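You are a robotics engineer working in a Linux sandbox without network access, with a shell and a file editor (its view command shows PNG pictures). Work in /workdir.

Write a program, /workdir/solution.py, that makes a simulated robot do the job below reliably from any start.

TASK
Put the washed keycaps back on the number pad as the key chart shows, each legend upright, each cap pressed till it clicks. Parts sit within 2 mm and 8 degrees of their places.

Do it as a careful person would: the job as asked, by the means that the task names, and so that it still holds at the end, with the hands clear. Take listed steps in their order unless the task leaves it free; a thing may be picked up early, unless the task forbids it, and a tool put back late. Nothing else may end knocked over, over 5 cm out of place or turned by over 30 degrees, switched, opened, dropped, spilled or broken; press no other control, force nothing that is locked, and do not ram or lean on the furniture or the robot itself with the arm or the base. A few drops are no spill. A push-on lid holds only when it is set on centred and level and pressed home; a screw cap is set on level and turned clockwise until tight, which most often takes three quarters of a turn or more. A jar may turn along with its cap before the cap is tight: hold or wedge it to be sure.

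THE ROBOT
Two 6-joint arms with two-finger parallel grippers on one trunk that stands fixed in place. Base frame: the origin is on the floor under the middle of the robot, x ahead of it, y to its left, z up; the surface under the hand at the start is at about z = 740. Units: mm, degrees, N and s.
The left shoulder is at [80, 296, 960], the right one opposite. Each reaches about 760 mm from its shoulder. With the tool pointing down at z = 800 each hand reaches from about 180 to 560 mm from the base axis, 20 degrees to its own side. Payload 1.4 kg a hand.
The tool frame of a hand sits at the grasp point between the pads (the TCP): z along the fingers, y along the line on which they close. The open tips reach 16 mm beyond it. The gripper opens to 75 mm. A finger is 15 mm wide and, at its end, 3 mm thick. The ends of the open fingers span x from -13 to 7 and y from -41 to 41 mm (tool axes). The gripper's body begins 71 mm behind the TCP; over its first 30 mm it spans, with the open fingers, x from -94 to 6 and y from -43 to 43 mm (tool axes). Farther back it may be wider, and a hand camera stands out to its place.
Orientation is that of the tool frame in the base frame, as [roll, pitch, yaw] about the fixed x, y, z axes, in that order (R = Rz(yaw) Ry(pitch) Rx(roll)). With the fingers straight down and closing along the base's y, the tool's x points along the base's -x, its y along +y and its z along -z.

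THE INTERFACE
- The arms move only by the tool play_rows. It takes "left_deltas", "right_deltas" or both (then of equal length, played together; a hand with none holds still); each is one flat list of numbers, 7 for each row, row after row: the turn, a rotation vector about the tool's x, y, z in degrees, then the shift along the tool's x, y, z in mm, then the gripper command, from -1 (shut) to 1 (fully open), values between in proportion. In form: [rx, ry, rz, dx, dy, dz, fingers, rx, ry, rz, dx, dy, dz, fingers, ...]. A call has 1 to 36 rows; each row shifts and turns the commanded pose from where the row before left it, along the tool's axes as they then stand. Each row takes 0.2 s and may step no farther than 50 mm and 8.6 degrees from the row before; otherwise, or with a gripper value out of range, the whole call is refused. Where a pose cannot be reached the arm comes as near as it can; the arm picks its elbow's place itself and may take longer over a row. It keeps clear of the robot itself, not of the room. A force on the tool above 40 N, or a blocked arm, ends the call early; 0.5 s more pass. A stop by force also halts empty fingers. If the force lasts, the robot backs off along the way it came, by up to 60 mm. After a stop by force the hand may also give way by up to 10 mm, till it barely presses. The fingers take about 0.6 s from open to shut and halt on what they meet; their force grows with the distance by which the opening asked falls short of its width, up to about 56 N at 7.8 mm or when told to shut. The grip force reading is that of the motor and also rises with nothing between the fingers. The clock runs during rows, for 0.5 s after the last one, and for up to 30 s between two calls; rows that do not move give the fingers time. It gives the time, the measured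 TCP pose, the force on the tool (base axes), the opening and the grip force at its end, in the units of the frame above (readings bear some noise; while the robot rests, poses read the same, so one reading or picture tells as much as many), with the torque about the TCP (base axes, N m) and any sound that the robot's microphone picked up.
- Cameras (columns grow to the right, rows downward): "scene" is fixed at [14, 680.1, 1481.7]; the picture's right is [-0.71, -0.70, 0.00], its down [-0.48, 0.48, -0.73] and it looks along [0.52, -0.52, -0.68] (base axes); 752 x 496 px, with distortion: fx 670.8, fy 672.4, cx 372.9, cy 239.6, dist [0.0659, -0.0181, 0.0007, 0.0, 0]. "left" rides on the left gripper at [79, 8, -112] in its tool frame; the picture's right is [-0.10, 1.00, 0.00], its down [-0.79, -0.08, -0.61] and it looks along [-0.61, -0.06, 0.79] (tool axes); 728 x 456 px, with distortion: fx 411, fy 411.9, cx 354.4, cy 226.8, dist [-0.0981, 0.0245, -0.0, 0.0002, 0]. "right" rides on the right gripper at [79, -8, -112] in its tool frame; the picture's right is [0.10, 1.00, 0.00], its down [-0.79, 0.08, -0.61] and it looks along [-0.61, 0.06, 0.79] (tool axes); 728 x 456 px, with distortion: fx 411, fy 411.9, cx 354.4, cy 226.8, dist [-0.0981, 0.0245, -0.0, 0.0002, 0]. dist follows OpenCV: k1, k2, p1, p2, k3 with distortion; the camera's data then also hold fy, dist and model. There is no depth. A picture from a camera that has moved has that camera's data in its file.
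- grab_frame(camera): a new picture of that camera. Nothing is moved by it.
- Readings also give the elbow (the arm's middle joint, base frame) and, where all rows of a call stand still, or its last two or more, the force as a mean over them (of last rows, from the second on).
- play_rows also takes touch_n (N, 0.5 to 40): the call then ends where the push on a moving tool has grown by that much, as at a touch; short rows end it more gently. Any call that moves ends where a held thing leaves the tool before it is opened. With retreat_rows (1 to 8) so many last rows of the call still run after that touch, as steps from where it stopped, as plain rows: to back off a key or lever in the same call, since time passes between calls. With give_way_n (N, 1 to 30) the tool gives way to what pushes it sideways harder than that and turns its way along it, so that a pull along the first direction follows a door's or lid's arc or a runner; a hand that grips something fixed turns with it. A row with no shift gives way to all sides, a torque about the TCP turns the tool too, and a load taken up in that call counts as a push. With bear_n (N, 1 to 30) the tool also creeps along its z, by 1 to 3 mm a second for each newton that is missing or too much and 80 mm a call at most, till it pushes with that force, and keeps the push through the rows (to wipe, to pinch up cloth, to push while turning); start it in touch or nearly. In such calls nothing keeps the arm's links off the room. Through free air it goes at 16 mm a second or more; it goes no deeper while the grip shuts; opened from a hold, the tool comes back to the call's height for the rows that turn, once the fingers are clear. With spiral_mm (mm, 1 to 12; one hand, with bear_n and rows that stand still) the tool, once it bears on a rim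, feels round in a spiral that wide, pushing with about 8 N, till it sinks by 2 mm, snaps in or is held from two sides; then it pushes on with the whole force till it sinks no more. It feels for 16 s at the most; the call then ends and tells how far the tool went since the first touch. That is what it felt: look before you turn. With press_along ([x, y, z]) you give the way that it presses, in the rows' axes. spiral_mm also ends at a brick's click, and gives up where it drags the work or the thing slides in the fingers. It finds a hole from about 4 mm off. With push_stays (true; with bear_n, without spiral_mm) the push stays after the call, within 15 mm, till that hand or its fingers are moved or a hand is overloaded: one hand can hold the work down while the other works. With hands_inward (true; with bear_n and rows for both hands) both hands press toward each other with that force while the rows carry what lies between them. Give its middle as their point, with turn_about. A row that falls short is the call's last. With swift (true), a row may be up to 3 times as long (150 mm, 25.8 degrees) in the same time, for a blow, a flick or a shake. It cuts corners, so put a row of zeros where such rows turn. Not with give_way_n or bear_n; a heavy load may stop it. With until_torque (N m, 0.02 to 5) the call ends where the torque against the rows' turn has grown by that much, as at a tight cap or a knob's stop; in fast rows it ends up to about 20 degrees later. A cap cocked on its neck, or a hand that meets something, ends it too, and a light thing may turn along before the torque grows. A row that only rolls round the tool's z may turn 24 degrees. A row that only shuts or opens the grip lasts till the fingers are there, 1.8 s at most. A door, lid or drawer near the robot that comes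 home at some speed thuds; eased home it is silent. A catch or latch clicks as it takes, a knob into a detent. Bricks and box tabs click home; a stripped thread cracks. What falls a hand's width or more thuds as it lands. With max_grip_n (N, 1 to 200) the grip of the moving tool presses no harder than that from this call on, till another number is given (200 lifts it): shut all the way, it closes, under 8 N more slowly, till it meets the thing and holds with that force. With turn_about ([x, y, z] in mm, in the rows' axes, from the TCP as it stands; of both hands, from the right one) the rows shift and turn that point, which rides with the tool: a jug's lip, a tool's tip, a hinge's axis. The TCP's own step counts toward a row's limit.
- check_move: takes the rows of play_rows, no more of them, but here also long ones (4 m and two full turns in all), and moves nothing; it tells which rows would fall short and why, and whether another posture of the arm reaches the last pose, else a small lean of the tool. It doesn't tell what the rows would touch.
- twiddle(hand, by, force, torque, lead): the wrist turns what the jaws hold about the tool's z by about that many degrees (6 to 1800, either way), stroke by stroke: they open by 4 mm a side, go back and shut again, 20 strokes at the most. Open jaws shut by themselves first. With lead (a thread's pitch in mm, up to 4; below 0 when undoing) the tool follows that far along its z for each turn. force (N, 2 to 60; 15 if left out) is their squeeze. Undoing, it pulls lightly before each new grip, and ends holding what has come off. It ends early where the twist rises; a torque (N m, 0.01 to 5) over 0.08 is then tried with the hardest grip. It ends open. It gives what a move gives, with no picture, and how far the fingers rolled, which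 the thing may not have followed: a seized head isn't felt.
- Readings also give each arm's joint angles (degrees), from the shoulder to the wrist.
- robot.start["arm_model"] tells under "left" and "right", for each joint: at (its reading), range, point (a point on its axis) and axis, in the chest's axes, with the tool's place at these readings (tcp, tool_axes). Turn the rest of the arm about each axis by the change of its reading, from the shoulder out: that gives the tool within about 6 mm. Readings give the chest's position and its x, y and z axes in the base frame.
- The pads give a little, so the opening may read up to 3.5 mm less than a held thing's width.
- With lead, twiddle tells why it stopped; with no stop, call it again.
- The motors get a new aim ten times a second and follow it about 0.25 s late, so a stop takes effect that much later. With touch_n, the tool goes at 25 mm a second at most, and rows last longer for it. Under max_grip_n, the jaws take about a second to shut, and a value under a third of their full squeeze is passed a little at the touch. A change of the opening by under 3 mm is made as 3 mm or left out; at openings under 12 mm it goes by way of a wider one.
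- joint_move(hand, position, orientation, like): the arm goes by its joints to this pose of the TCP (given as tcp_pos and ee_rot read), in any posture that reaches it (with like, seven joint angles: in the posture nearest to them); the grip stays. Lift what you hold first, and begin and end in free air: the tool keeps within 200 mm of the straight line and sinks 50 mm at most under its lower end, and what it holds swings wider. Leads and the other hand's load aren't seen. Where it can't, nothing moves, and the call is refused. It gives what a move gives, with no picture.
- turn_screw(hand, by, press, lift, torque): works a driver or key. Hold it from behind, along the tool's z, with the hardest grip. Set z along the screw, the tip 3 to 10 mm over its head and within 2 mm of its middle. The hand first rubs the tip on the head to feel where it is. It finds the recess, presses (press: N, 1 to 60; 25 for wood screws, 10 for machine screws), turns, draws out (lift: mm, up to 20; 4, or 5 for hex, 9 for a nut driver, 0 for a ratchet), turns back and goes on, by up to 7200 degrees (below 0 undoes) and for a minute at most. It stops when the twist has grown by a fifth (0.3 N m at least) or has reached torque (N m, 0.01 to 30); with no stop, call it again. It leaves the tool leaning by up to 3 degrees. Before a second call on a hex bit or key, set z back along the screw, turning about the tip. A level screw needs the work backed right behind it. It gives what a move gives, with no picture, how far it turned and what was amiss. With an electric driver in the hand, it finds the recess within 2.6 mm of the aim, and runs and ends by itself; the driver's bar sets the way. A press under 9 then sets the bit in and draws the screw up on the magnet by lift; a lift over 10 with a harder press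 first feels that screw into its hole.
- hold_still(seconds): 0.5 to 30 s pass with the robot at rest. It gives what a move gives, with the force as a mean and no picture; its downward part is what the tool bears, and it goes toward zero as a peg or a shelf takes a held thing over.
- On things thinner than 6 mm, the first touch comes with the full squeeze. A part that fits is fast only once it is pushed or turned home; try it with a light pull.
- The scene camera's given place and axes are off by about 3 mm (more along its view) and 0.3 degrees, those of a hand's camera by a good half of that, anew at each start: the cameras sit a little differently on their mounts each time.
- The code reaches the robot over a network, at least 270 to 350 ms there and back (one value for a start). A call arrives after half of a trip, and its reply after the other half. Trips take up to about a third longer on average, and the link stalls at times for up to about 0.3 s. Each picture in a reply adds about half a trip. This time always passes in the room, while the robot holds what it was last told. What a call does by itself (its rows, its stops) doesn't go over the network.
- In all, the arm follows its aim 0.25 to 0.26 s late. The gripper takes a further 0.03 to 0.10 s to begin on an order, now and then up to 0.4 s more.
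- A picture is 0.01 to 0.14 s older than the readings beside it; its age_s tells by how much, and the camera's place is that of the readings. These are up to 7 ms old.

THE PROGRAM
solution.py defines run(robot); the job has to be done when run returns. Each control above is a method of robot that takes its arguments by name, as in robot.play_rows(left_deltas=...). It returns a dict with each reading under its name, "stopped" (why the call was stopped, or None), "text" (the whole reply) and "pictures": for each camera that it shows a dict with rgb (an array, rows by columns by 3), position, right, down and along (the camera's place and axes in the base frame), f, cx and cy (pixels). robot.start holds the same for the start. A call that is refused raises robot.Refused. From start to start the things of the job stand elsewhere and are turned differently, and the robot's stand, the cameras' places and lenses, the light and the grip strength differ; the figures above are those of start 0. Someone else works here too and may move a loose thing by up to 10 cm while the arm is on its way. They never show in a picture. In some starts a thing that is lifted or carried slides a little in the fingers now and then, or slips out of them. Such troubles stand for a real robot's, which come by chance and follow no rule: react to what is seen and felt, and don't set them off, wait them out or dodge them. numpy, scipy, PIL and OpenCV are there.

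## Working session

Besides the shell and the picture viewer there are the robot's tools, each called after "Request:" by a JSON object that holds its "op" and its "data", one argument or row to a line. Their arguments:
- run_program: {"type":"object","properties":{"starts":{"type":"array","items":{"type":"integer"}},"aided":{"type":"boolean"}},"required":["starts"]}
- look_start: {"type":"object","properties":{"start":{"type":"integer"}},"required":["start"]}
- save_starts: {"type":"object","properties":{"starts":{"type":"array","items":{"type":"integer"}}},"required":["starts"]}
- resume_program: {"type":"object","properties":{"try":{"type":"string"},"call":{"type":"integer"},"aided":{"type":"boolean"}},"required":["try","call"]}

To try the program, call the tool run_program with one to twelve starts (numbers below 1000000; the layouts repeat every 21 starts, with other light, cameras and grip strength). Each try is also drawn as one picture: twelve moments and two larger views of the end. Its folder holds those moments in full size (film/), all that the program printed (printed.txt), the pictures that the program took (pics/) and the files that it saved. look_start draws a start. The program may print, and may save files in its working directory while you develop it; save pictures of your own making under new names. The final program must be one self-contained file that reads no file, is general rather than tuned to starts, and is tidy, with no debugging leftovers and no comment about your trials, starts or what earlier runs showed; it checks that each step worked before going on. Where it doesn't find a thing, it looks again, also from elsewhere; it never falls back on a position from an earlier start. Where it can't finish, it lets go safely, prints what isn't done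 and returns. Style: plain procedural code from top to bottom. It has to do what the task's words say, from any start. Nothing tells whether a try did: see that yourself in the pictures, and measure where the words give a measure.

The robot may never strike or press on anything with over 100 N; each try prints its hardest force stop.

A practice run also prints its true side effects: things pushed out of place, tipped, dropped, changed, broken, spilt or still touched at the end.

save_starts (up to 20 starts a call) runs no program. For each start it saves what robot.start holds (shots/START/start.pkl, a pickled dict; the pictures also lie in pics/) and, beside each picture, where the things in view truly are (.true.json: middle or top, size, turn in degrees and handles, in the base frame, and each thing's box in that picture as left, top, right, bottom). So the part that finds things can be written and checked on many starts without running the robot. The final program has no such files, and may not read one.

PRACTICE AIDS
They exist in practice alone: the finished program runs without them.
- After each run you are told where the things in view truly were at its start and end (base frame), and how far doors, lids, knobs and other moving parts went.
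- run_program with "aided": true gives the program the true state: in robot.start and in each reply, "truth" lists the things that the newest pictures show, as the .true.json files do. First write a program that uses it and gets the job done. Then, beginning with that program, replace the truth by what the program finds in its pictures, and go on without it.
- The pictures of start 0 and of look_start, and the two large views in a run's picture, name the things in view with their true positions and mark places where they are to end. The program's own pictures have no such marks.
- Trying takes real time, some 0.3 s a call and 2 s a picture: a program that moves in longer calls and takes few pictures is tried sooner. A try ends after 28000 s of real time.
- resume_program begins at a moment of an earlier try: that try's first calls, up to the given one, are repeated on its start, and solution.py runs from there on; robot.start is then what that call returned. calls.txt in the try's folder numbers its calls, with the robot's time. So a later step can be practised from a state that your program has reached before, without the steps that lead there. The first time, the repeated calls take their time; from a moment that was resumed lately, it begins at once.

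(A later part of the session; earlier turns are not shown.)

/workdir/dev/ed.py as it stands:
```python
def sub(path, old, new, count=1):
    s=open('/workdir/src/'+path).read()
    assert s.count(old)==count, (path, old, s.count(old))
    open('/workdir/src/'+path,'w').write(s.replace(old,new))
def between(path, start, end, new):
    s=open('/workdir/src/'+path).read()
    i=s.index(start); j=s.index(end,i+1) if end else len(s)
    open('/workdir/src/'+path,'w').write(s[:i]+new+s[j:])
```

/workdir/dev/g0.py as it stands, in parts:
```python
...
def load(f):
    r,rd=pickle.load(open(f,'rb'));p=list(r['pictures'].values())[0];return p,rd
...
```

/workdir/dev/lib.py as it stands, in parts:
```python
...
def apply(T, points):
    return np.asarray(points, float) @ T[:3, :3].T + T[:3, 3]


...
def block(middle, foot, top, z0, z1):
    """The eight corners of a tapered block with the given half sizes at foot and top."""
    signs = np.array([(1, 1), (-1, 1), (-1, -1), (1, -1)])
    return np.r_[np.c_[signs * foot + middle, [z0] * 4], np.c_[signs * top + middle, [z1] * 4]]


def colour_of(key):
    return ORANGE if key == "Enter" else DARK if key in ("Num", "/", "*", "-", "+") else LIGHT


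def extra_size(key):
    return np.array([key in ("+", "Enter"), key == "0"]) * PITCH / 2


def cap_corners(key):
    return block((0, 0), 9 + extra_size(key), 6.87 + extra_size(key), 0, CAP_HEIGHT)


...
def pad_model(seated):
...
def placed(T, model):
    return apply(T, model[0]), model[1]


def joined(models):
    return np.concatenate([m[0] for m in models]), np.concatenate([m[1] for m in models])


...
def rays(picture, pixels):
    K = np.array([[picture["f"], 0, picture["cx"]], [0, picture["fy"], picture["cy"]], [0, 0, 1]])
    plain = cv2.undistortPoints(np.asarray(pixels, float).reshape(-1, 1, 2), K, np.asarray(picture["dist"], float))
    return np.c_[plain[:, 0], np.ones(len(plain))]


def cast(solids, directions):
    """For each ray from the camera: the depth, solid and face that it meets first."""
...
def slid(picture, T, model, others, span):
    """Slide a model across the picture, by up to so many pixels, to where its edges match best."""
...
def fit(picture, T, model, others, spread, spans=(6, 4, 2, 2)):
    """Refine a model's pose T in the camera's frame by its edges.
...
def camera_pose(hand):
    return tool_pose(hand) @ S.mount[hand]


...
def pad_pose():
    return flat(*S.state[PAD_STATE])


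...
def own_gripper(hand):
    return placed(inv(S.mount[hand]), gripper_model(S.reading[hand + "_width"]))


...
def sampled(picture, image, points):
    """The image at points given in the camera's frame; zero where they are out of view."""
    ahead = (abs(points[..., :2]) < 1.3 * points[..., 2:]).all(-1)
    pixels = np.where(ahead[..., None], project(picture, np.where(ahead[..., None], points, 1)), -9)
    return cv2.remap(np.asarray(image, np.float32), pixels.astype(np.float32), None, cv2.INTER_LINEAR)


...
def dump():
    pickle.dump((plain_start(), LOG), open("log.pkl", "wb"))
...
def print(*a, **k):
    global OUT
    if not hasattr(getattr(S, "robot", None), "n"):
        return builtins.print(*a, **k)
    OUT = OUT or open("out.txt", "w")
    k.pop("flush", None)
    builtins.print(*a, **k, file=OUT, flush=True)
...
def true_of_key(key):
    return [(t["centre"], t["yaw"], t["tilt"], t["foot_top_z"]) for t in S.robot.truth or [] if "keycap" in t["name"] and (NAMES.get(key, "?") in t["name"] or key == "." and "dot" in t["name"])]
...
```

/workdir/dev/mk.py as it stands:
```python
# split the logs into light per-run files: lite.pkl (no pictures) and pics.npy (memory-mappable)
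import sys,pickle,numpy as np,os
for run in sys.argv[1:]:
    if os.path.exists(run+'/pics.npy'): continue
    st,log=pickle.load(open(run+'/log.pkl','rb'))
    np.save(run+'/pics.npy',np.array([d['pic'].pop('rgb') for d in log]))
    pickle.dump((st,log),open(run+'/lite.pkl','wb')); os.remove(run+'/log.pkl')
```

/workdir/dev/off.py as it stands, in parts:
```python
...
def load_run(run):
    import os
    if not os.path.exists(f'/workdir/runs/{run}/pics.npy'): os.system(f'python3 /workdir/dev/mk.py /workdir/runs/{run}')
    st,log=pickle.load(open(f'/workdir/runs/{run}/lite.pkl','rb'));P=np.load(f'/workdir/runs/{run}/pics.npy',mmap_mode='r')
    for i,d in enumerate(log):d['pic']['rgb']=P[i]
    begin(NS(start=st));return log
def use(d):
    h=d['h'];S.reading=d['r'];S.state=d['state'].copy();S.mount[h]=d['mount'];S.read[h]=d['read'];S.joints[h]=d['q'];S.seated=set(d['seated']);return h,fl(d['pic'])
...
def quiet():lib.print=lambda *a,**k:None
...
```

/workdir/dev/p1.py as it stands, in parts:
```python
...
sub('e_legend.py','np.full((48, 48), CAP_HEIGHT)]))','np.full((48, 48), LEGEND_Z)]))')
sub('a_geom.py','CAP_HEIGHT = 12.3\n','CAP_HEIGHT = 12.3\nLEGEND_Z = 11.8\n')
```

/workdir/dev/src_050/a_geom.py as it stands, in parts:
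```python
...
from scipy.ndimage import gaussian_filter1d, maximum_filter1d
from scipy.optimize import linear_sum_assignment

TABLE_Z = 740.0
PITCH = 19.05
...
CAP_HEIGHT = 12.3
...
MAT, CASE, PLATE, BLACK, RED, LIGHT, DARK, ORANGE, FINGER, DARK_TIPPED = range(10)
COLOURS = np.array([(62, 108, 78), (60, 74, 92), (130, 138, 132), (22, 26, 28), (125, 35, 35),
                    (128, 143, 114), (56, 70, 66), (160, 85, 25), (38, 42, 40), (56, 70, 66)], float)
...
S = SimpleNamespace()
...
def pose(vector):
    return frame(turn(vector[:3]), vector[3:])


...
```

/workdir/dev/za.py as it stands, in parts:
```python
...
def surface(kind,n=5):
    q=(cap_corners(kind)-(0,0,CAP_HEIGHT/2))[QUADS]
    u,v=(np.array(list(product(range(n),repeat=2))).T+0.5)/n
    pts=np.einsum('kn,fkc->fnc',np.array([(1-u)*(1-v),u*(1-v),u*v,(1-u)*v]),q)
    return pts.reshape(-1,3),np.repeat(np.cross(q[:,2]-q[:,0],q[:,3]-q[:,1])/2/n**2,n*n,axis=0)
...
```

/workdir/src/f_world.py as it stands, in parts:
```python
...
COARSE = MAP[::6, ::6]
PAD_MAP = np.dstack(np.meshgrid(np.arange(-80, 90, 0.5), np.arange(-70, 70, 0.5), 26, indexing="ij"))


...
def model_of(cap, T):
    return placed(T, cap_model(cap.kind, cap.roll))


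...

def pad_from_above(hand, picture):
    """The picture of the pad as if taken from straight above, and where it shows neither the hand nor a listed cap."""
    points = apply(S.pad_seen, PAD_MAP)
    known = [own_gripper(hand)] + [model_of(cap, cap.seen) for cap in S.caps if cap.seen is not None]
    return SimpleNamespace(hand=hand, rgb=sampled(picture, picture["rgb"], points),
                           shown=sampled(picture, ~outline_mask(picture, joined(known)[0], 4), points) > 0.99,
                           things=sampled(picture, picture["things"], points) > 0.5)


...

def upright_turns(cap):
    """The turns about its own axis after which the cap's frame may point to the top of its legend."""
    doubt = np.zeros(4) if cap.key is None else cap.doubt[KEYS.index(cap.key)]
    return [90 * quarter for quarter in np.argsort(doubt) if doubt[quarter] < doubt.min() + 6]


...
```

```bash
cd /workdir && cat src/z_dev.py dev/za.py dev/z7.py dev/r2.py dev/r1.py dev/build.sh
```

```text
DEBUG = True
import pickle, time, copy
np.set_printoptions(precision=2, suppress=True, linewidth=200)
LOG = []
WALL_TIME = {}
T0 = time.time()
class Counted:
    def __init__(self, robot, n=0, start=None):
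        self.r, self.n, self.Refused, self.truth = robot, n, robot.Refused, robot.start.get("truth")
        self.start = dict(start or {}, **robot.start)
        if start: self.start.update({k: start[k] for k in ("arm_model", "chest position", "pictures")})
    def __getattr__(self, name):
        def call(**k):
            self.n += 1
            if self.n > MAX_CALLS: raise RuntimeError('too many calls')
            t0 = time.time(); r = getattr(self.r, name)(**k); WALL_TIME[name] = WALL_TIME.get(name, 0) + np.array([1, time.time() - t0])
            if r.get("truth"): self.truth = r["truth"]
            return r
        return call
def true_of(word):
    return [(t["name"][:-7], t.get("centre"), t.get("yaw"), {k: v for k, v in t.items() if k not in ("name", "centre", "yaw", "size", "box")}) for t in S.robot.truth or [] if word in t["name"]]
def trace(hand, n):
    r = S.reading
    extra = [l for l in r["text"].split("\n") if not l.startswith(("left", "right", "chest", "time_s"))]
    print("   #%d t %.0f %s %2d rows p" % (S.robot.n, r["time_s"], hand[0], n), r[hand + "_tcp_pos"], "aim-q", S.aim_joints[hand] - S.joints[hand], "F", r[hand + "_force"], "w", r[hand + "_width"], r[hand + "_finger_force"], extra or "", flush=True)
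def keep(hand, picture, reply, tag=""):
    picture["n"] = len(LOG)
    LOG.append(dict(h=hand, pic=dict(reply["pictures"][hand], marks=picture.setdefault("marks", [])), call=S.robot.n, truth=reply.get("truth"), tag=tag, r={k: v for k, v in S.reading.items() if k not in ("pictures", "truth")}, state=S.state.copy(), mount=S.mount[hand].copy(), aim=dict(S.aim_joints), seated=set(S.seated), read=S.read[hand], q=S.joints[hand]))
def plain_start():
    return {k: v for k, v in S.robot.start.items() if k not in ("truth",)}
def dump():
    pickle.dump((plain_start(), LOG), open("log.pkl", "wb"))
def checkpoint():
    d = {k: v for k, v in vars(S).items() if k != "robot"}
    d["reading"] = {k: v for k, v in S.reading.items() if k not in ("pictures", "truth")}
    d.pop("views", None)
    pickle.dump((plain_start() if not getattr(S, "saved", 0) else None, d), open("ck%d.pkl" % S.robot.n, "wb")); S.saved = S.robot.n if not getattr(S, "saved", 0) else S.saved
    print("checkpoint", S.robot.n, "wall %.0f cpu %.0f" % (time.time() - T0, time.process_time()), WALL_TIME, flush=True)
def restore(robot, folder, n):
    start, d = pickle.load(open("/workdir/runs/%s/ck%d.pkl" % (folder, n), "rb"))
    start = start or pickle.load(open("/workdir/runs/%s/ck%d.pkl" % (folder, d["saved"]), "rb"))[0]
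    S.clicked = False; vars(S).update(d)
    S.robot = Counted(robot, n, start); S.views = survey_views(); S.saved = 0
import builtins
OUT = None
def print(*a, **k):
    global OUT
    if not hasattr(getattr(S, "robot", None), "n"):
        return builtins.print(*a, **k)
    OUT = OUT or open("out.txt", "w")
    k.pop("flush", None)
    builtins.print(*a, **k, file=OUT, flush=True)
np.set_printoptions(legacy="1.25")
STOP_AFTER = 99
SKIP_CLICK = False
MAX_CALLS = 1100
NAMES = dict(zip("0123456789", "zero one two three four five six seven eight nine".split()), **{"Num": "num", "/": "slash", "*": "star", "-": "minus", "+": "plus", "Enter": "enter", ".": "point"})
def true_of_key(key):
    return [(t["centre"], t["yaw"], t["tilt"], t["foot_top_z"]) for t in S.robot.truth or [] if "keycap" in t["name"] and (NAMES.get(key, "?") in t["name"] or key == "." and "dot" in t["name"])]
def restore_at(robot, folder, n):
    import glob, re
    k = max(x for x in (int(re.findall(r"ck(\d+)", f)[0]) for f in glob.glob("/workdir/runs/%s/ck*.pkl" % folder)) if x <= n)
    restore(robot, folder, k); S.robot.n = n
    if k < n:
        take_reading(robot.start); S.fresh = {h: 0 for h in HANDS}
        S.aim, S.aim_joints = dict(S.read), dict(S.joints)
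        S.opening = {h: 0 if S.reading[h + "_finger_force"] > 3 else S.reading[h + "_width"] for h in HANDS}
        S.parked = {h for h in S.parked if S.read[h][2, 3] > 900}
MISHAPS = []
def mishap(hand):
    """dev test of the recovery code: open the fingers over the pad"""
    if MISHAPS and MISHAPS[0][0] <= len(S.seated) and S.held is not None:
        _, dx, dy, dz = MISHAPS.pop(0)
        print("  MISHAP", dx, dy, dz)
        go(hand, shift(dx, dy, dz) @ tool_pose(hand))
        send(hand, [S.reading[hand + "_width"] + 12]); send(hand, [0], max_grip_n=25)
import sys; sys.path.insert(0,'dev')
from off import *
from scipy.spatial.transform import Rotation
from multiprocessing import Pool
O=pickle.load(open('dev/z7.pkl','rb'))
def tones(rgb):
    return (np.log(rgb + 3) @ np.array([(1, -1, 0), (0, -1, 1), (1, 1, 1)]).T / (0.04, 0.035, 1.0)).astype(np.float32)
def stray_view(picture,T,grip,seated,kind):
    rgb=cv2.GaussianBlur(picture['rgb'],(0,0),0.7)
    solids,colours=joined([placed(T,pad_model(seated)),grip])
    depth,solid,_=cast(solids,rays(picture,np.argwhere(rgb[...,0]>-1)[:,::-1]))
    drawn,seen=np.r_[colours,MAT][solid].reshape(rgb.shape[:2]),tones(rgb)
    due=np.zeros_like(seen)
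    for c in np.unique(drawn): due[drawn==c]=np.median(seen[drawn==c],axis=0)
    mean=cv2.GaussianBlur(due,(0,0),1.2);var=1+cv2.GaussianBlur(due**2,(0,0),1.2)-mean**2
    odds=((seen-mean)**2/var+np.log(var)-(seen-tones(CAPCOL[colour_of(kind)]))**2).sum(2)
    return NS(picture=picture,T=T,odds=np.clip(odds/4,-1,1),depth=depth.reshape(drawn.shape))
CAPCOL={LIGHT:np.array((102,118,92.)),DARK:np.array((52,66,62.)),ORANGE:COLOURS[ORANGE]}
QUADS=np.array([(0,1,5,4),(1,2,6,5),(2,3,7,6),(3,0,4,7),(4,5,6,7),(3,2,1,0)])
def surface(kind,n=5):
    q=(cap_corners(kind)-(0,0,CAP_HEIGHT/2))[QUADS]
    u,v=(np.array(list(product(range(n),repeat=2))).T+0.5)/n
    pts=np.einsum('kn,fkc->fnc',np.array([(1-u)*(1-v),u*(1-v),u*v,(1-u)*v]),q)
    return pts.reshape(-1,3),np.repeat(np.cross(q[:,2]-q[:,0],q[:,3]-q[:,1])/2/n**2,n*n,axis=0)
def score(views,P,pts,areas):
    R=Rotation.from_rotvec(P[:,:3],degrees=True).as_matrix().transpose(0,2,1);total=0
    for v in views:
        X=apply(v.T,pts@R+P[:,None,3:]);facing=np.maximum(-(areas@R@v.T[:3,:3].T*X).sum(2)/norm(X,axis=2),0)
        odds,depth=sampled(v.picture,np.dstack([v.odds,v.depth]),X).transpose(2,0,1)
        total=total+(facing*odds*(X[...,2]<depth+2)).sum(1)
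    return total/len(views)-((P[:,5]-28)/2)**2
def find(views,kind,seed=0):
    rng=np.random.default_rng(seed);pts,areas=surface(kind,3)
    P=np.array([(0,0,0,x,y,28) for x in range(-62,72,4) for y in range(-52,53,4)],float)
    best=P[score(views,P,pts,areas).argmax()]
    P=np.c_[Rotation.random(1500,random_state=seed).as_rotvec(degrees=True),best[3:]+rng.normal(0,2,(1500,3))]
    pts,areas=surface(kind)
    for size,keep in zip(np.geomspace(1,0.15,12),np.geomspace(250,10,12).astype(int)):
        s=score(views,P,pts,areas);P=P[np.argsort(-s)[:keep]]
        P=np.r_[P,P[rng.integers(keep,size=800)]+rng.normal(0,size,(800,6))*(12,12,12,1.5,1.5,1.5)]
    return pose(P[0]),s.max()
def one(i):
    o=O[i];t0=time.time();views=[stray_view(p,T,g,o['seated'],o['key']) for p,T,g in o['views']]
    T,s=find(views,o['key']);T2,s2=find(views,o['key'],1);c=apply(inv(o['pad']),o['t']['centre'])
    line='%2d %s score %.0f/%.0f err %s tilt %.0f/%.0f true %d  %.1fs'%(i,o['key'],s,s2,(T[:3,3]-c).round(1),np.degrees(np.arccos(T[2,2])),np.degrees(np.arccos(T2[2,2])),o['t']['tilt'],time.time()-t0)
    ims=[]
    for v in (views*2)[:2]:
        U=project(v.picture,apply(v.T@T,cap_corners(o['key'])-(0,0,CAP_HEIGHT/2)));u=project(v.picture,apply(v.T,c));r=int(22*411/apply(v.T,c)[2])
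        M=np.array([[1,0,r-u[0]],[0,1,r-u[1]]])*(66/r)
        a=cv2.warpAffine((255*np.clip(v.picture['rgb'][:,:,::-1]/200,0,1)**0.7).astype('u1'),M,(132,132));b=cv2.warpAffine(np.dstack([(v.odds*127+128).astype('u1')]*3),M,(132,132))
        for e,(m,n) in enumerate(EDGES):cv2.line(a,*[tuple((M@np.r_[U[k],1]).round().astype(int)) for k in (m,n)],(0,255,255) if 4<=e<8 else (255,0,255) if e<4 else (0,200,0),1)
        ims+=[a,b]
    cv2.putText(ims[0],str(i),(3,14),0,.5,(0,255,0))
    return line,np.hstack(ims),T
if __name__=='__main__':
    sel=[0,1,2,3,6,10,11,13,16,17,18,19,20,21,23,26,28,29,33,34,36,37,39,40,41,42,43]
    with Pool(2) as P:res=P.map(one,sel)
    for r in res:print(r[0])
    cv2.imwrite('dev/v.png',vcat([hcat([r[1] for r in res[i:i+3]]) for i in range(0,len(res),3)]))
import sys,glob,os,re; sys.path.insert(0,'dev')
from off import *
quiet()
def episodes(run):
    log=load_run(run);n=0;eps=[];before=None;first=False
    for l in open(f'runs/{run}/out.txt'):
        m=re.match(r'   #(\d+)',l)
        if m:n=int(m.group(1))
        if 'SEATED' in l and 'NOT' not in l: before=n
        if 'DROPPED' in l and 'None' not in l: key=l.split()[1];first=True
        if 'stray area' in l: eps.append((n,before,key,first));first=False
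    return log,eps
def padfit(d):
    h,p=use(d);front=[own_gripper(h)];S.pad_found=True;S.mislaid=1
    model,T=pad_model(S.seated),inv(camera_pose(h))@pad_pose()
    seen=fit(p,slid(p,T,model,front,30),model,front,(3,3,3,8,8,8));return h,p,seen
out=[]
for run in [os.path.basename(r) for r in sorted(glob.glob('runs/049_*'))]:
    log,eps=episodes(run)
    at=lambda n:[d for d in log if d['call']==n+1][0]
    for n,b,key,first in eps:
        d=at(n);t=[t for t in d['truth'] if 'keycap' in t['name'] and kname(t['name'])==key]
        if not t or t[0]['centre'][2]<755: continue
        if out and out[-1]['run']==run and out[-1]['t']['centre']==t[0]['centre']: continue
        if b is None: db=[x for x in log if x['h']=='left' and abs(x['read'][2,3]-d['read'][2,3])<8 and norm(x['read'][:2,3]-d['read'][:2,3])<25][0]
        else: db=at(b)
        h,p,seen=padfit(d);pad=pad_pose();seated=set(S.seated);hb,pb,sb=padfit(db)
        views=[(p,seen.T,own_gripper(h) if use(d) else 0)]
        nxt=[x for x in log if x['call']>d['call']][:1]
        for x in nxt:
            tt=[u for u in x['truth'] if 'keycap' in u['name'] and kname(u['name'])==key]
            if (not tt or tt[0]['centre']==t[0]['centre']) and x['r'][x['h']+'_finger_force']<5:
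                h2,p2,s2=padfit(x);p2.pop('marks',None)
                if s2.share>0.55: views.append((p2,s2.T,own_gripper(h2)))
        out.append(dict(views=views,run=run,n=n,key=key,t=t[0],p=p,T=seen.T,pb=pb,Tb=sb.T,pad=pad,seated=seated,grip=own_gripper(h),share=seen.share,h=h))
        print(run,n,key,t[0]['centre'],t[0]['yaw'],t[0]['tilt'],len(views),end='; ')
for o in out:
    for q in ('p','pb'):o[q].pop('marks',None)
pickle.dump(out,open('dev/z7.pkl','wb'));print(out[0]['t'])
STOP_AFTER = 5
MAX_CALLS = 450
real_run = run
def run(robot):
    rng = np.random.default_rng(int(abs(robot.start["left_tcp_pos"][0] * 1000 + robot.start["right_tcp_pos"][1] * 10)) + 7)
    MISHAPS.extend([(0, rng.uniform(-70, -10), rng.uniform(5, 50), rng.uniform(0, 10)), (1, -130, 30, 25), (2, rng.uniform(-6, 6), rng.uniform(-6, 6), -5), (3, rng.uniform(-20, 0), rng.uniform(-25, 0), 0), (4, rng.uniform(-40, 0), rng.uniform(0, 40), 0)])
    try:
        begin(Counted(robot))
        for hand in HANDS:
            calibrate(hand, developed(robot.start["pictures"][hand]))
        survey()
        work()
        clear_hands()
        builtins.print("END", len(S.seated), S.silent, dict((k, v) for k, v in S.tries.items() if not isinstance(k, tuple) and v > 2))
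    except Exception:
        import traceback
        builtins.print("END CRASH", len(S.seated), traceback.format_exc()[-700:].replace("\n", " | "))
    finally:
        dump()
STOP_AFTER = 99
MAX_CALLS = 1100
real_run = run
def run(robot):
    try:
        real_run(Counted(robot))
        builtins.print("END", len(S.seated), [k for k in KEYS if k not in S.seated], dict((k, v) for k, v in S.tries.items() if not isinstance(k, tuple) and v > 2), S.silent, S.doubtful)
    except Exception:
        import traceback
        builtins.print("END CRASH", len(S.seated), traceback.format_exc()[-700:].replace("\n", " | "))
    finally:
        dump()
#!/bin/bash
# usage: build.sh [extra.py]  -> development build
cd /workdir; cat src/[a-y]_*.py src/z_dev.py > dev/lib.py; cat dev/lib.py $1 > solution.py
```

```bash
cd /workdir && cat dev/off.py dev/ed.py && bash dev/build.sh dev/r1.py && python - <<'E'
import sys; sys.path.insert(0,'dev')
from off import *
O=pickle.load(open('dev/z7.pkl','rb'))
for i,o in enumerate(O):
    c=apply(inv(o['pad']),o['t']['centre'])
    print(i,o['run'],o['n'],o['key'],c.round(0),'tilt',o['t']['tilt'],'yaw',o['t']['yaw'],np.array(o['t']['foot_top_z'])-740,len(o['views']),len(o['seated']))
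E
```

```text
import pickle,sys,time,json,numpy as np,cv2
from types import SimpleNamespace as NS
from lib import *
from e0 import hcat,vcat,kname as _k
def kname(n):
    k=_k(n);return {'num':'Num','enter':'Enter'}.get(k,k)
def load_start(s):
    d=pickle.load(open(f'/workdir/shots/{s}/start.pkl','rb'));begin(NS(start=d));S.seated=set();return d
def truth(s):
    th={}
    for c in ['scene','left','right']:
        for t in json.load(open(f'/workdir/shots/{s}/pics/000_{c}.true.json'))['things']:
            if t['name'].endswith('keycap'):th[kname(t['name'])]=t
    return th
def fl(p):
    p=developed(p);p.pop('marks',None);return p
def marks(p,sc=2,box=None,gamma=1):
    im=cv2.resize((255*np.clip(p['rgb'][:,:,::-1]/255,0,1)**gamma).astype('u1'),None,fx=sc,fy=sc,interpolation=cv2.INTER_CUBIC)
    for u,g in p.get('marks',[]):
        for a,o in zip(((u+.5)*sc-.5).round().astype(int),g):cv2.circle(im,tuple(a),0 if sc<3 else 1,(0,255,255) if o else (255,0,255),-1)
    if box is not None:im=im[int(box[1]*sc):int(box[3]*sc),int(box[0]*sc):int(box[2]*sc)]
    return im
def load_run(run):
    import os
    if not os.path.exists(f'/workdir/runs/{run}/pics.npy'): os.system(f'python3 /workdir/dev/mk.py /workdir/runs/{run}')
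    st,log=pickle.load(open(f'/workdir/runs/{run}/lite.pkl','rb'));P=np.load(f'/workdir/runs/{run}/pics.npy',mmap_mode='r')
    for i,d in enumerate(log):d['pic']['rgb']=P[i]
    begin(NS(start=st));return log
def use(d):
    h=d['h'];S.reading=d['r'];S.state=d['state'].copy();S.mount[h]=d['mount'];S.read[h]=d['read'];S.joints[h]=d['q'];S.seated=set(d['seated']);return h,fl(d['pic'])
import lib
def replay(d):
    h=d['h'];S.reading=d['r'];S.opening[h]=d['r'][h+'_width']
    def snap(h,tag=''):
        take_pose(h,d['read'],d['q']);return fl(d['pic'])
    lib.snapshot=snap;return look(h)
def quiet():lib.print=lambda *a,**k:None
def all_truth(log):
    th={}
    for d in log:
        for t in d['truth'] or []:
            if 'keycap' in t['name']:th.setdefault(kname(t['name']),t)
    return th
def load_ck(run,n):
    import glob,re
    ns=sorted(int(re.findall(r'ck(\d+)',f)[0]) for f in glob.glob(f'/workdir/runs/{run}/ck*.pkl'))
    k=max(x for x in ns if x<=n)
    vars(S).update(pickle.load(open(f'/workdir/runs/{run}/ck{k}.pkl','rb'))[1]);return k
def sub(path, old, new, count=1):
    s=open('/workdir/src/'+path).read()
    assert s.count(old)==count, (path, old, s.count(old))
    open('/workdir/src/'+path,'w').write(s.replace(old,new))
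def between(path, start, end, new):
    s=open('/workdir/src/'+path).read()
    i=s.index(start); j=s.index(end,i+1) if end else len(s)
    open('/workdir/src/'+path,'w').write(s[:i]+new+s[j:])
0 049_start1 58 - [-36.   5.  24.] tilt 158 yaw 8.0 [15. 34.] 2 0
1 049_start1 260 Num [20.  1. 33.] tilt 67 yaw -43.0 [21. 45.] 2 3
2 049_start1 343 + [-27.   3.  28.] tilt 52 yaw -93.0 [16. 39.] 2 4
3 049_start1 353 + [-26.   4.  27.] tilt 26 yaw -92.0 [16. 38.] 2 4
4 049_start1 363 + [-25.   4.  27.] tilt 28 yaw -94.0 [16. 38.] 2 4
5 049_start1 370 + [-25.   5.  27.] tilt 19 yaw -90.0 [16. 37.] 2 4
6 049_start1 379 + [-29.   6.  25.] tilt 16 yaw -84.0 [16. 34.] 2 4
7 049_start1 387 + [-28.   7.  25.] tilt 12 yaw -84.0 [16. 35.] 2 4
8 049_start1 396 + [-28.   8.  26.] tilt 10 yaw -86.0 [16. 35.] 2 4
9 049_start1 405 + [-29.   6.  25.] tilt 17 yaw -90.0 [16. 34.] 2 4
10 049_start10 45 - [-16. -34.  25.] tilt 148 yaw -107.0 [15. 35.] 2 0
11 049_start10 56 - [-13. -35.  22.] tilt 180 yaw -106.0 [16. 28.] 2 0
12 049_start10 72 - [-12. -35.  22.] tilt 180 yaw -107.0 [16. 28.] 1 0
13 049_start16 48 - [-51.   8.  22.] tilt 0 yaw 41.0 [16. 28.] 2 0
14 049_start16 109 - [-51.   7.  22.] tilt 0 yaw 46.0 [16. 28.] 2 0
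15 049_start16 148 - [-51.   7.  22.] tilt 0 yaw 46.0 [16. 28.] 2 0
16 049_start16 436 / [32. 12. 28.] tilt 61 yaw 92.0 [16. 40.] 2 2
17 049_start19 195 / [27. 21. 28.] tilt 128 yaw 0.0 [14. 42.] 2 2
18 049_start19 205 / [49. 42. 22.] tilt 180 yaw 155.0 [16. 28.] 2 2
19 049_start19 297 9 [-15. -22.  29.] tilt 75 yaw -105.0 [16. 43.] 2 3
20 049_start19 308 9 [-18. -24.  26.] tilt 105 yaw -80.0 [13. 39.] 2 3
21 049_start19 351 9 [-15. -38.  24.] tilt 102 yaw -2.0 [14. 34.] 2 3
22 049_start19 360 9 [-15. -33.  24.] tilt 102 yaw 5.0 [14. 34.] 2 3
23 049_start19 370 9 [-16. -25.  24.] tilt 102 yaw 3.0 [14. 34.] 2 3
24 049_start19 389 9 [-16. -25.  24.] tilt 102 yaw 1.0 [14. 34.] 2 3
25 049_start19 420 9 [-18. -41.  24.] tilt 102 yaw 71.0 [14. 34.] 2 3
26 049_start3 55 - [36. 40. 27.] tilt 66 yaw -164.0 [16. 38.] 2 0
27 049_start3 77 - [39. 40. 27.] tilt 57 yaw -168.0 [16. 38.] 2 0
28 049_start3 97 - [41. 43. 24.] tilt 102 yaw 172.0 [14. 34.] 2 0
29 049_start3 251 9 [ 7. -2. 28.] tilt 126 yaw -7.0 [14. 42.] 2 1
30 049_start3 265 9 [ 9. -2. 27.] tilt 121 yaw 13.0 [14. 41.] 2 1
31 049_start3 272 9 [ 8. -2. 27.] tilt 123 yaw 16.0 [14. 41.] 2 1
32 049_start3 288 9 [ 9. -2. 27.] tilt 122 yaw 11.0 [14. 41.] 2 1
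33 049_start3 298 9 [ 9. -2. 28.] tilt 173 yaw 15.0 [20. 35.] 2 1
34 049_start3 401 8 [16. 17. 28.] tilt 61 yaw -3.0 [16. 40.] 2 2
35 049_start3 422 8 [20. 18. 28.] tilt 60 yaw -4.0 [17. 40.] 2 2
36 049_start7 52 - [11. 19. 29.] tilt 48 yaw -82.0 [18. 41.] 2 0
37 049_start7 65 - [ 7. 19. 29.] tilt 65 yaw -106.0 [18. 41.] 2 0
38 049_start7 75 - [ 7. 19. 31.] tilt 72 yaw -115.0 [19. 43.] 2 0
39 049_start7 84 - [ 8. 20. 29.] tilt 102 yaw 70.0 [19. 39.] 2 0
40 049_start7 181 * [ 9. 18. 27.] tilt 128 yaw -55.0 [14. 41.] 2 1
41 049_start7 254 / [25. 17. 29.] tilt 53 yaw 91.0 [16. 42.] 2 2
42 049_start7 356 Num [13. 28. 28.] tilt 62 yaw -93.0 [16. 40.] 2 3
43 049_start7 423 + [-21.   0.  29.] tilt 62 yaw -101.0 [16. 41.] 2 4
44 049_start7 432 + [-19.   2.  29.] tilt 100 yaw 83.0 [19. 39.] 2 4
```

```bash
cd /workdir && python - <<'E'
import sys; sys.path.insert(0,'dev')
from ed import *
between('f_world.py','def pad_from_above','def upright_turns','')
sub('f_world.py','''PAD_MAP = np.dstack(np.meshgrid(np.arange(-80, 90, 0.5), np.arange(-70, 70, 0.5), 26, indexing="ij"))\n''','')
s=open('src/f_world.py').read().rstrip('\n')+'''


# ---------------------------------------------------------------- finding a cap that has fallen on the pad

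QUADS = np.array([(0, 1, 5, 4), (1, 2, 6, 5), (2, 3, 7, 6), (3, 0, 4, 7), (4, 5, 6, 7), (3, 2, 1, 0)])
MAKERS_NAME = block((58.7, 13.7), (5, 22.5), (5, 22.5), 15, 15.3)[None], np.array([FINGER])


def cap_surface(kind, count):
    """Points spread over a cap's faces, from its middle, and the area that each stands for as an outward vector."""
    faces = (cap_corners(kind) - (0, 0, CAP_HEIGHT / 2))[QUADS]
    u, v = (np.array(list(product(range(count), repeat=2))).T + 0.5) / count
    points = np.einsum("kn,fkc->fnc", np.array([(1 - u) * (1 - v), u * (1 - v), u * v, (1 - u) * v]), faces)
    areas = np.cross(faces[:, 2] - faces[:, 0], faces[:, 3] - faces[:, 1]) / 2 / count ** 2
    return points.reshape(-1, 3), np.repeat(areas, count ** 2, axis=0)


def tones(rgb):
    """Colours as two hues and a brightness, each in units of its usual scatter."""
    return (np.log(rgb + 3) @ np.array([(1, -1, 0), (0, -1, 1), (1, 1, 1)]).T / (0.04, 0.035, 1)).astype(np.float32)


def stray_signs(hand, picture, kind):
    """For each pixel: does it look more like such a cap than like what should be there, and how far away is that?"""
    seen = tones(cv2.GaussianBlur(picture["rgb"], (0, 0), 0.7))
    models = [placed(S.pad_seen, pad_model(S.seated)), placed(S.pad_seen, MAKERS_NAME), own_gripper(hand)]
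    solids, colours = joined(models + [model_of(cap, cap.seen) for cap in S.caps if cap.seen is not None])
    depth, solid, _ = cast(solids, rays(picture, np.indices(seen.shape[:2])[::-1].reshape(2, -1).T))
    drawn, due = np.r_[colours, MAT][solid].reshape(seen.shape[:2]), np.zeros_like(seen)
    for colour in np.unique(drawn):
        due[drawn == colour] = np.median(seen[drawn == colour], axis=0)
    mean = cv2.GaussianBlur(due, (0, 0), 1.2)
    scatter = 1 + cv2.GaussianBlur(due ** 2, (0, 0), 1.2) - mean ** 2
    odds = ((seen - mean) ** 2 / scatter + np.log(scatter) - (seen - tones(0.85 * COLOURS[colour_of(kind)])) ** 2).sum(2)
    signs = np.dstack([np.clip(odds / 4, -1, 1) * (drawn != FINGER), depth.reshape(drawn.shape)])
    return SimpleNamespace(picture=picture, T=S.pad_seen, signs=signs.astype(np.float32))


def stray_support(views, guesses, surface):
    """For each guess of a cap's pose on the pad: the area of its faces that the views bear out."""
    R, support = Rotation.from_rotvec(guesses[:, :3], degrees=True).as_matrix().transpose(0, 2, 1), 0
    for view in views:
        points, areas = apply(view.T, surface[0] @ R + guesses[:, None, 3:]), surface[1] @ R @ view.T[:3, :3].T
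        facing = np.maximum(-(areas * points).sum(2) / norm(points, axis=2), 0)
        odds, depth = sampled(view.picture, view.signs, points).transpose(2, 0, 1)
        support += (facing * odds * (points[..., 2] < depth + 2)).sum(1) / len(views)
    return support - ((guesses[:, 5] - 28) / 2.5) ** 2


def find_stray(views, kind):
    """The pose of the middle of a cap that lies anyhow on the pad, by a narrowing random search; None if none does."""
    random, rough, fine = np.random.default_rng(0), cap_surface(kind, 3), cap_surface(kind, 5)
    guesses = np.array([(0, 0, 0, *at) for at in product(range(-62, 72, 4), range(-52, 53, 4), (24, 32, 42))], float)
    middle = guesses[stray_support(views, guesses, rough).argmax(), 3:]
    guesses = np.c_[Rotation.random(1500, random).as_rotvec(degrees=True), random.normal(middle, 2, (1500, 3))]
    for size, count in zip(np.geomspace(1, 0.15, 12), np.geomspace(250, 10, 12).astype(int)):
        support = stray_support(views, guesses, fine)
        best = guesses[np.argsort(-support)[:count]]
        guesses = np.r_[best, random.normal(random.choice(best, 800), size * np.array([12, 12, 12, 1.5, 1.5, 1.5]))]
    print("  stray", len(views), "support %.0f" % support.max(), best[0], true_of_key(kind) and apply(inv(pad_pose()), true_of_key(kind)[0][0]))  #DEV
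    S.support = support.max(), pose(best[0])  #DEV
    return pose(best[0]) if support.max() > 100 else None
'''
open('src/f_world.py','w').write(s+'\n\n')
sub('a_geom.py','from scipy.optimize import linear_sum_assignment\n','from scipy.optimize import linear_sum_assignment\nfrom scipy.spatial.transform import Rotation\n')
E
bash dev/build.sh dev/r1.py
cat > dev/zb.py <<'E'
import sys; sys.path.insert(0,'dev')
from off import *
from multiprocessing import Pool
quiet()
O=pickle.load(open('dev/z7.pkl','rb'))
lib.true_of_key=lambda k:[]
def views_of(o,n=9):
    vs=[]
    for p,T,g in o['views'][:n]:
        S.pad_seen=T;S.seated=o['seated'];S.caps=[];lib.own_gripper=lambda h:g
        vs.append(stray_signs('left',p,o['key']))
    return vs
def one(i):
    o=O[i];t0=time.time();views=views_of(o)
    find_stray(views[:1],o['key']);s1=S.support[0]
    find_stray(views,o['key']);s,T=S.support;c=apply(inv(o['pad']),o['t']['centre'])
    return '%2d %s score %.0f/%.0f err %s tilt %.0f true %d  %.1fs'%(i,o['key'],s1,s,(T[:3,3]-c).round(1),np.degrees(np.arccos(T[2,2])),o['t']['tilt'],time.time()-t0),T
if __name__=='__main__':
    sel=[0,1,2,3,6,10,11,13,16,17,18,19,20,21,23,26,28,29,33,34,36,37,39,40,41,42,43]
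    with Pool(2) as P:res=P.map(one,sel)
    for r in res:print(r[0])
    pickle.dump(dict(zip(sel,[r[1] for r in res])),open('dev/zb.pkl','wb'))
E
python dev/zb.py; python -c "import scipy;print(scipy.__version__)"; nproc
```

```text
 0 - score 323/316 err [ 1.  -1.6 -1.1] tilt 170 true 158  1.5s
 1 Num score 245/245 err [ 2.3  0.5 -4.7] tilt 121 true 67  1.6s
 2 + score 663/646 err [ 1.   0.7 -5.5] tilt 153 true 52  1.5s
 3 + score 708/701 err [-1.6  1.2  0.9] tilt 125 true 26  1.4s
 6 + score 673/565 err [-1.5  0.1 -1.9] tilt 168 true 16  1.5s
10 - score 224/254 err [-1.1  2.4 -0.7] tilt 154 true 148  1.2s
11 - score 279/283 err [ 0.7 -0.8 -1.1] tilt 172 true 180  1.1s
13 - score 243/227 err [-1.1 -2.9 -2.4] tilt 125 true 0  1.3s
16 / score 272/236 err [-1.1 -1.8 -1.2] tilt 146 true 61  1.6s
17 / score 235/228 err [ 4.  -1.9 -5.5] tilt 116 true 128  1.2s
18 / score 214/114 err [ 2.  -1.7  3.5] tilt 36 true 180  1.5s
19 9 score 342/328 err [ 2.6 -0.2 -2.6] tilt 160 true 75  1.3s
20 9 score 319/307 err [ 4.6  1.7 -0.7] tilt 124 true 105  1.2s
21 9 score 333/333 err [ 2.8  1.6 -3.5] tilt 89 true 102  1.1s
23 9 score 328/271 err [-0.4 -0.2  0.9] tilt 92 true 102  1.4s
26 - score 143/162 err [-2.6  0.1  0.7] tilt 61 true 66  1.3s
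28 - score 145/180 err [ 0.6 -0.7 -0.7] tilt 106 true 102  1.5s
29 9 score 332/319 err [ 2.5 -2.  -2.9] tilt 139 true 126  1.3s
33 9 score 360/318 err [ 0.7 -0.5  1.4] tilt 168 true 173  1.4s
34 8 score 362/355 err [ 1.1 -0.4 -1.2] tilt 54 true 61  1.3s
36 - score 345/334 err [-0.9 -0.6 -0.9] tilt 42 true 48  1.6s
37 - score 327/328 err [ 2.3 -2.8 -4.2] tilt 51 true 65  1.6s
39 - score 259/245 err [ 5.7 -3.8 -8. ] tilt 73 true 102  1.5s
40 * score 234/191 err [-2.6  0.   1.6] tilt 124 true 128  1.3s
41 / score 299/285 err [-1.9 -0.9 -0.6] tilt 53 true 53  1.4s
42 Num score 330/323 err [ 2.5 -0.8 -4.5] tilt 172 true 62  0.9s
43 + score 662/651 err [-0.7 -3.9 -5.5] tilt 149 true 62  1.0s
1.16.1
2
```

```bash
cd /workdir && ls runs | tail -14; df -h /workdir | tail -1; cat > dev/zc.py <<'E'
import sys,re,glob,os; sys.path.insert(0,'dev')
from off import *
from multiprocessing import Pool
quiet()
lib.true_of_key=lambda k:[]
def one(run):
    log=load_run(run);n=0;ns=[]
    for l in open(f'runs/{run}/out.txt'):
        m=re.match(r'   #(\d+)',l)
        if m:n=int(m.group(1))
        if 'SEATED' in l and 'NOT' not in l: ns.append(n)
    out=[]
    for n in ns[0:16:3]:
        d=[d for d in log if d['call']==n+1][0]
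        h,p=use(d);front=[own_gripper(h)];S.pad_found=True;S.mislaid=1;S.caps=[]
        model,T=pad_model(S.seated),inv(camera_pose(h))@pad_pose()
        seen=fit(p,slid(p,T,model,front,30),model,front,(3,3,3,8,8,8));S.pad_seen=seen.T
        r=[]
        for k in ('1','0','-','+','Enter'):
            find_stray([stray_signs(h,p,k)],k);r.append('%s %3.0f'%(k,S.support[0])+(' @%s'%S.support[1][:3,3].round() if S.support[0]>80 else ''))
        out.append('%s %d n=%d  '%(run,n,len(S.seated))+'  '.join(r))
    return '\n'.join(out)
if __name__=='__main__':
    runs=[os.path.basename(r) for r in sorted(glob.glob('runs/050_*'))][:8]
    with Pool(2) as P:
        for r in P.map(one,runs):print(r)
E
python dev/zc.py
```

```text
049_start3
049_start7
050_start22
050_start23
050_start24
050_start25
050_start26
050_start27
050_start28
050_start29
050_start34
050_start36
050_start39
050_start40
/dev/vda        252G   32G   50G  39% /
050_start22 67 n=1  1  -0  0  -0  -  34  +  22  Enter  -0
050_start22 153 n=4  1  -0  0   3  -  30  +  48  Enter  -0
050_start22 237 n=7  1  12  0  35  -  32  +  52  Enter  -0
050_start22 332 n=10  1  24  0  52  -  21  +  57  Enter  -0
050_start22 419 n=13  1  12  0  11  -  23  +  48  Enter  84 @[-31. -31.  24.]
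050_start22 506 n=16  1  58  0  47  -  38  +  20  Enter  62
050_start23 63 n=1  1 347 @[86. 53. 39.]  0 682 @[82. 52. 41.]  - 343 @[86. 47. 40.]  + 688 @[83. 48. 41.]  Enter  -0
050_start23 159 n=4  1 235 @[ 45. -54.  34.]  0 250 @[ 53. -61.  26.]  - 220 @[ 43. -53.  35.]  +  46  Enter  -0
050_start23 257 n=7  1 254 @[ 49. -57.  31.]  0 271 @[ 54. -62.  24.]  - 220 @[ 44. -53.  35.]  +  98 @[ 35. -22.  27.]  Enter  -0
050_start23 350 n=10  1  50  0 107 @[  1. -19.  27.]  -  50  + 108 @[ 34. -22.  26.]  Enter  -0
050_start23 456 n=13  1 342 @[83. 56. 41.]  0 687 @[85. 54. 40.]  -  88 @[  8. -34.  27.]  + 168 @[ 13. -34.  23.]  Enter  68
050_start23 561 n=16  1 349 @[86. 51. 39.]  0 688 @[84. 54. 40.]  - 345 @[84. 55. 40.]  + 690 @[83. 51. 41.]  Enter  51
050_start24 68 n=1  1  -0  0  -0  -  17  +  47  Enter  -0
050_start24 153 n=4  1  -0  0   9  -  16  +  25  Enter  -0
050_start24 242 n=7  1  20  0  29  -  32  +  50  Enter  -0
050_start24 362 n=10  1  27  0  41  -  38  +  61  Enter  -0
050_start24 459 n=13  1  17  0  37  -  56  +  55  Enter  85 @[-30. -29.  24.]
050_start24 538 n=16  1  39  0  85 @[-21.  16.  29.]  -  58  +  71  Enter  82 @[-29. -27.  24.]
050_start25 77 n=1  1  13  0 453 @[ 81. -65.  44.]  -  32  +  10  Enter  -0
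050_start25 184 n=4  1 352 @[ 82. -60.  37.]  0 687 @[ 79. -36.  42.]  - 354 @[ 84. -54.  37.]  + 692 @[ 79. -57.  40.]  Enter  -0
050_start25 293 n=7  1 355 @[ 86. -59.  37.]  0 693 @[ 83. -25.  40.]  - 352 @[ 82. -58.  38.]  + 695 @[ 81. -49.  40.]  Enter  -0
050_start25 395 n=10  1  19  0 439 @[ 78. -67.  45.]  -  53  +  87 @[ 32. -14.  26.]  Enter  -0
050_start25 503 n=13  1  49  0 456 @[ 76. -64.  45.]  -  62  +  76  Enter  22
050_start25 592 n=16  1 353 @[ 84. -50.  37.]  0 689 @[ 83. -19.  39.]  - 354 @[ 84. -52.  37.]  + 698 @[ 82. -56.  39.]  Enter  10
050_start26 64 n=1  1  -0  0  -0  -  27  +  19  Enter  -0
050_start26 226 n=4  1  -0  0  15  -  27  +  25  Enter  -0
050_start26 331 n=7  1  31  0  58  -  37  +  67  Enter  -0
050_start26 466 n=10  1  56  0  85 @[19. 17. 30.]  -  62  +  79  Enter  -0
050_start26 583 n=13  1  30  0  64  -  47  +  83 @[ 34. -17.  25.]  Enter  68
050_start26 696 n=16  1  33  0  58  -  43  +  67  Enter 103 @[-30. -30.  25.]
050_start27 59 n=1  1 252 @[-58. -60.  32.]  0  -0  - 231 @[-57. -58.  33.]  +  17  Enter  -0
050_start27 163 n=4  1 242 @[-57. -59.  34.]  0  -0  -  44  +  21  Enter  -0
050_start27 267 n=7  1  23  0  62  -  35  +  72  Enter  -0
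050_start27 370 n=10  1  55  0 110 @[  3. -12.  23.]  -  45  +  81 @[45. 38. 25.]  Enter  -0
050_start27 469 n=13  1  44  0  80 @[  4. -12.  25.]  -  31  +  60  Enter  48
050_start27 574 n=16  1  51  0 117 @[-12. -10.  25.]  -  26  +  58  Enter  36
050_start28 58 n=1  1  -0  0  -0  -  52  +  25  Enter  -0
050_start28 164 n=4  1  -0  0  16  -  64  +  14  Enter  -0
050_start28 244 n=7  1   3  0  43  -  62  +  89 @[ 31. -25.  29.]  Enter  -0
050_start28 392 n=10  1  32  0  64  -  62  + 114 @[ 31. -23.  30.]  Enter  -0
050_start28 455 n=13  1  32  0  58  -  55  + 103 @[ 35. -24.  26.]  Enter  72
050_start28 561 n=16  1  45  0  78  -  49  +  75  Enter 100 @[-31. -31.  25.]
050_start29 74 n=1  1  -0  0  -0  -  34  +  14  Enter  -0
050_start29 152 n=4  1  -0  0  -0  -  37  +  10  Enter  -0
050_start29 224 n=7  1  13  0  30  -  38  +  19  Enter  -0
050_start29 323 n=10  1  35  0  67  -  60  + 118 @[ 34. -25.  27.]  Enter  -0
050_start29 434 n=13  1  23  0  50  -  55  +  46  Enter  86 @[-29. -29.  25.]
050_start29 530 n=16  1  27  0 116 @[-17.  -4.  26.]  -  47  +  41  Enter  74
```

```bash
cd /workdir && python - <<'E'
import sys; sys.path.insert(0,'dev')
from ed import *
sub('f_world.py','''    odds = ((seen - mean) ** 2 / scatter + np.log(scatter) - (seen - tones(0.85 * COLOURS[colour_of(kind)])) ** 2).sum(2)
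    signs = np.dstack([np.clip(odds / 4, -1, 1) * (drawn != FINGER), depth.reshape(drawn.shape)])
    return SimpleNamespace(picture=picture, T=S.pad_seen, signs=signs.astype(np.float32))
''','''    odds = (seen - mean) ** 2 / scatter + np.log(scatter) - (seen - tones(0.85 * COLOURS[colour_of(kind)])) ** 2
    odds = np.clip(odds.sum(2) / 4, -1, np.where(drawn == MAT, 0.35, 1)) * (drawn != FINGER)
    return SimpleNamespace(picture=picture, T=S.pad_seen, signs=np.dstack([odds, depth.reshape(drawn.shape)]))
''')
sub('f_world.py','''    return support - ((guesses[:, 5] - 28) / 2.5) ** 2
''','''    off_pad = np.maximum(abs(guesses[:, 3:5] - (5, 0)) - (58, 43), 0)
    return support - (off_pad ** 2).sum(1) - ((guesses[:, 5] - 28) / 2.5) ** 2
''')
sub('f_world.py','support.max() > 100 else None','support.max() > 90 + 10 * extra_size(kind).max() else None')
E
bash dev/build.sh dev/r1.py; python dev/zb.py; sed -i 's/S.support\[0\]>80/S.support[0]>80+10*extra_size(k).max()/; s/\[:8\]/[1:4]+["050_start27"]/' dev/zc.py; python dev/zc.py
```

```text
 0 - score 323/316 err [ 1.  -1.6 -1.1] tilt 170 true 158  1.7s
 1 Num score 245/245 err [ 2.3  0.5 -4.7] tilt 121 true 67  1.5s
 2 + score 663/646 err [ 1.   0.7 -5.5] tilt 153 true 52  1.3s
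 3 + score 708/701 err [-1.6  1.2  0.9] tilt 125 true 26  1.6s
 6 + score 673/565 err [-1.5  0.1 -1.9] tilt 168 true 16  1.7s
10 - score 183/237 err [-1.   2.7 -1. ] tilt 152 true 148  1.5s
11 - score 207/236 err [ 0.1 -0.1 -0.4] tilt 174 true 180  1.5s
13 - score 225/216 err [-0.1 -1.2 -2.7] tilt 168 true 0  1.3s
16 / score 272/236 err [-1.1 -1.8 -1.2] tilt 146 true 61  1.5s
17 / score 235/228 err [ 4.  -1.9 -5.5] tilt 116 true 128  1.4s
18 / score 35/71 err [ 2.7 -2.1  2.8] tilt 37 true 180  1.5s
19 9 score 342/328 err [ 2.6 -0.2 -2.6] tilt 160 true 75  1.3s
20 9 score 319/307 err [ 4.6  1.7 -0.7] tilt 124 true 105  1.4s
21 9 score 333/333 err [ 2.8  1.6 -3.5] tilt 89 true 102  1.7s
23 9 score 328/259 err [-0.3 -0.3  0.9] tilt 93 true 102  1.6s
26 - score 140/161 err [-2.8  0.5  0.8] tilt 63 true 66  1.6s
28 - score 130/167 err [ 2.1 -0.3 -2.2] tilt 80 true 102  1.6s
29 9 score 332/319 err [ 2.5 -2.  -2.9] tilt 139 true 126  1.5s
33 9 score 360/318 err [ 0.7 -0.5  1.4] tilt 168 true 173  1.6s
34 8 score 362/355 err [ 1.1 -0.4 -1.2] tilt 54 true 61  1.6s
36 - score 345/334 err [-0.9 -0.6 -0.9] tilt 42 true 48  1.5s
37 - score 327/328 err [ 2.3 -2.8 -4.2] tilt 51 true 65  1.6s
39 - score 259/245 err [ 5.7 -3.8 -8. ] tilt 73 true 102  1.5s
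40 * score 234/191 err [-2.6  0.   1.6] tilt 124 true 128  1.5s
41 / score 299/285 err [-1.9 -0.9 -0.6] tilt 53 true 53  1.2s
42 Num score 330/323 err [ 2.5 -0.8 -4.5] tilt 172 true 62  1.1s
43 + score 662/651 err [-0.7 -3.9 -5.5] tilt 149 true 62  1.0s
050_start23 63 n=1  1   1  0  -0  -  43  +  58  Enter  -0
050_start23 159 n=4  1  -0  0  14  -  51  +  49  Enter  -0
050_start23 257 n=7  1  18  0  66  -  39  +  98  Enter  -0
050_start23 350 n=10  1  50  0 107  -  50  + 108  Enter  -0
050_start23 456 n=13  1  75  0 103  -  88 @[  8. -34.  27.]  + 168  Enter  68
050_start23 561 n=16  1  58  0 130  -  88 @[  6. -33.  24.]  + 157  Enter  51
050_start24 68 n=1  1  -0  0  -0  -  17  +  45  Enter  -0
050_start24 153 n=4  1  -0  0   9  -  11  +  22  Enter  -0
050_start24 242 n=7  1  20  0  29  -  32  +  50  Enter  -0
050_start24 362 n=10  1  27  0  41  -  38  +  99  Enter  -0
050_start24 459 n=13  1  17  0  37  -  56  +  87  Enter  85
050_start24 538 n=16  1  39  0  85  -  58  +  71  Enter  82
050_start25 77 n=1  1  13  0  25  -  32  +  13  Enter  -0
050_start25 184 n=4  1  -0  0  12  -  19  +  17  Enter  -0
050_start25 293 n=7  1   7  0   8  -   8  +  31  Enter  -0
050_start25 395 n=10  1  19  0  43  -  53  +  87  Enter  -0
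050_start25 503 n=13  1  49  0  71  -  62  +  76  Enter  22
050_start25 592 n=16  1   4  0  10  -  29  +  69  Enter  10
050_start27 59 n=1  1  -0  0  -0  -  31  +  12  Enter  -0
050_start27 163 n=4  1  -0  0  -0  -  44  +  21  Enter  -0
050_start27 267 n=7  1  23  0  62  -  36  +  47  Enter  -0
050_start27 370 n=10  1  55  0 110  -  45  +  84  Enter  -0
050_start27 469 n=13  1  44  0  80  -  31  +  60  Enter  48
050_start27 574 n=16  1  51  0 117  -  26  +  58  Enter  36
```

```bash
cd /workdir && python - <<'E'
import sys; sys.path.insert(0,'dev')
from ed import *
sub('f_world.py','''    odds = np.clip(odds.sum(2) / 4, -1, np.where(drawn == MAT, 0.35, 1)) * (drawn != FINGER)
''','''    wide = cv2.morphologyEx(picture["things"].astype(np.uint8), cv2.MORPH_OPEN, np.ones((55, 55), np.uint8)) > 0
    odds = np.clip(odds.sum(2) / 4, -1, 1) * ~((drawn == FINGER) | (drawn == MAT) & wide)
''')
E
bash dev/build.sh dev/r1.py; python dev/zb.py | sed -n '6,8p;11p;16,17p'; python dev/zc.py | grep @
```

```text
10 - score 168/229 err [-0.9  2.5 -0.6] tilt 153 true 148  1.4s
11 - score 201/219 err [ 1.2 -0.1 -0.7] tilt 150 true 180  1.6s
13 - score 228/217 err [-0.3 -1.1 -3. ] tilt 171 true 0  1.4s
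18 / score 153/110 err [ 1.9 -2.   3.6] tilt 36 true 180  1.8s
26 - score 143/162 err [-2.6  0.4  0.5] tilt 63 true 66  1.4s
28 - score 121/164 err [-0.2 -0.5 -0.2] tilt 104 true 102  1.4s
050_start23 159 n=4  1 159 @[ 36. -48.  43.]  0  14  -  51  +  45  Enter  -0
050_start23 257 n=7  1 166 @[ 38. -48.  41.]  0  66  - 149 @[ 37. -47.  42.]  +  97  Enter  -0
050_start23 456 n=13  1  69  0 103  -  88 @[  8. -34.  27.]  + 168  Enter  68
050_start23 561 n=16  1  58  0 108  -  88 @[  6. -33.  24.]  + 157  Enter  51
```

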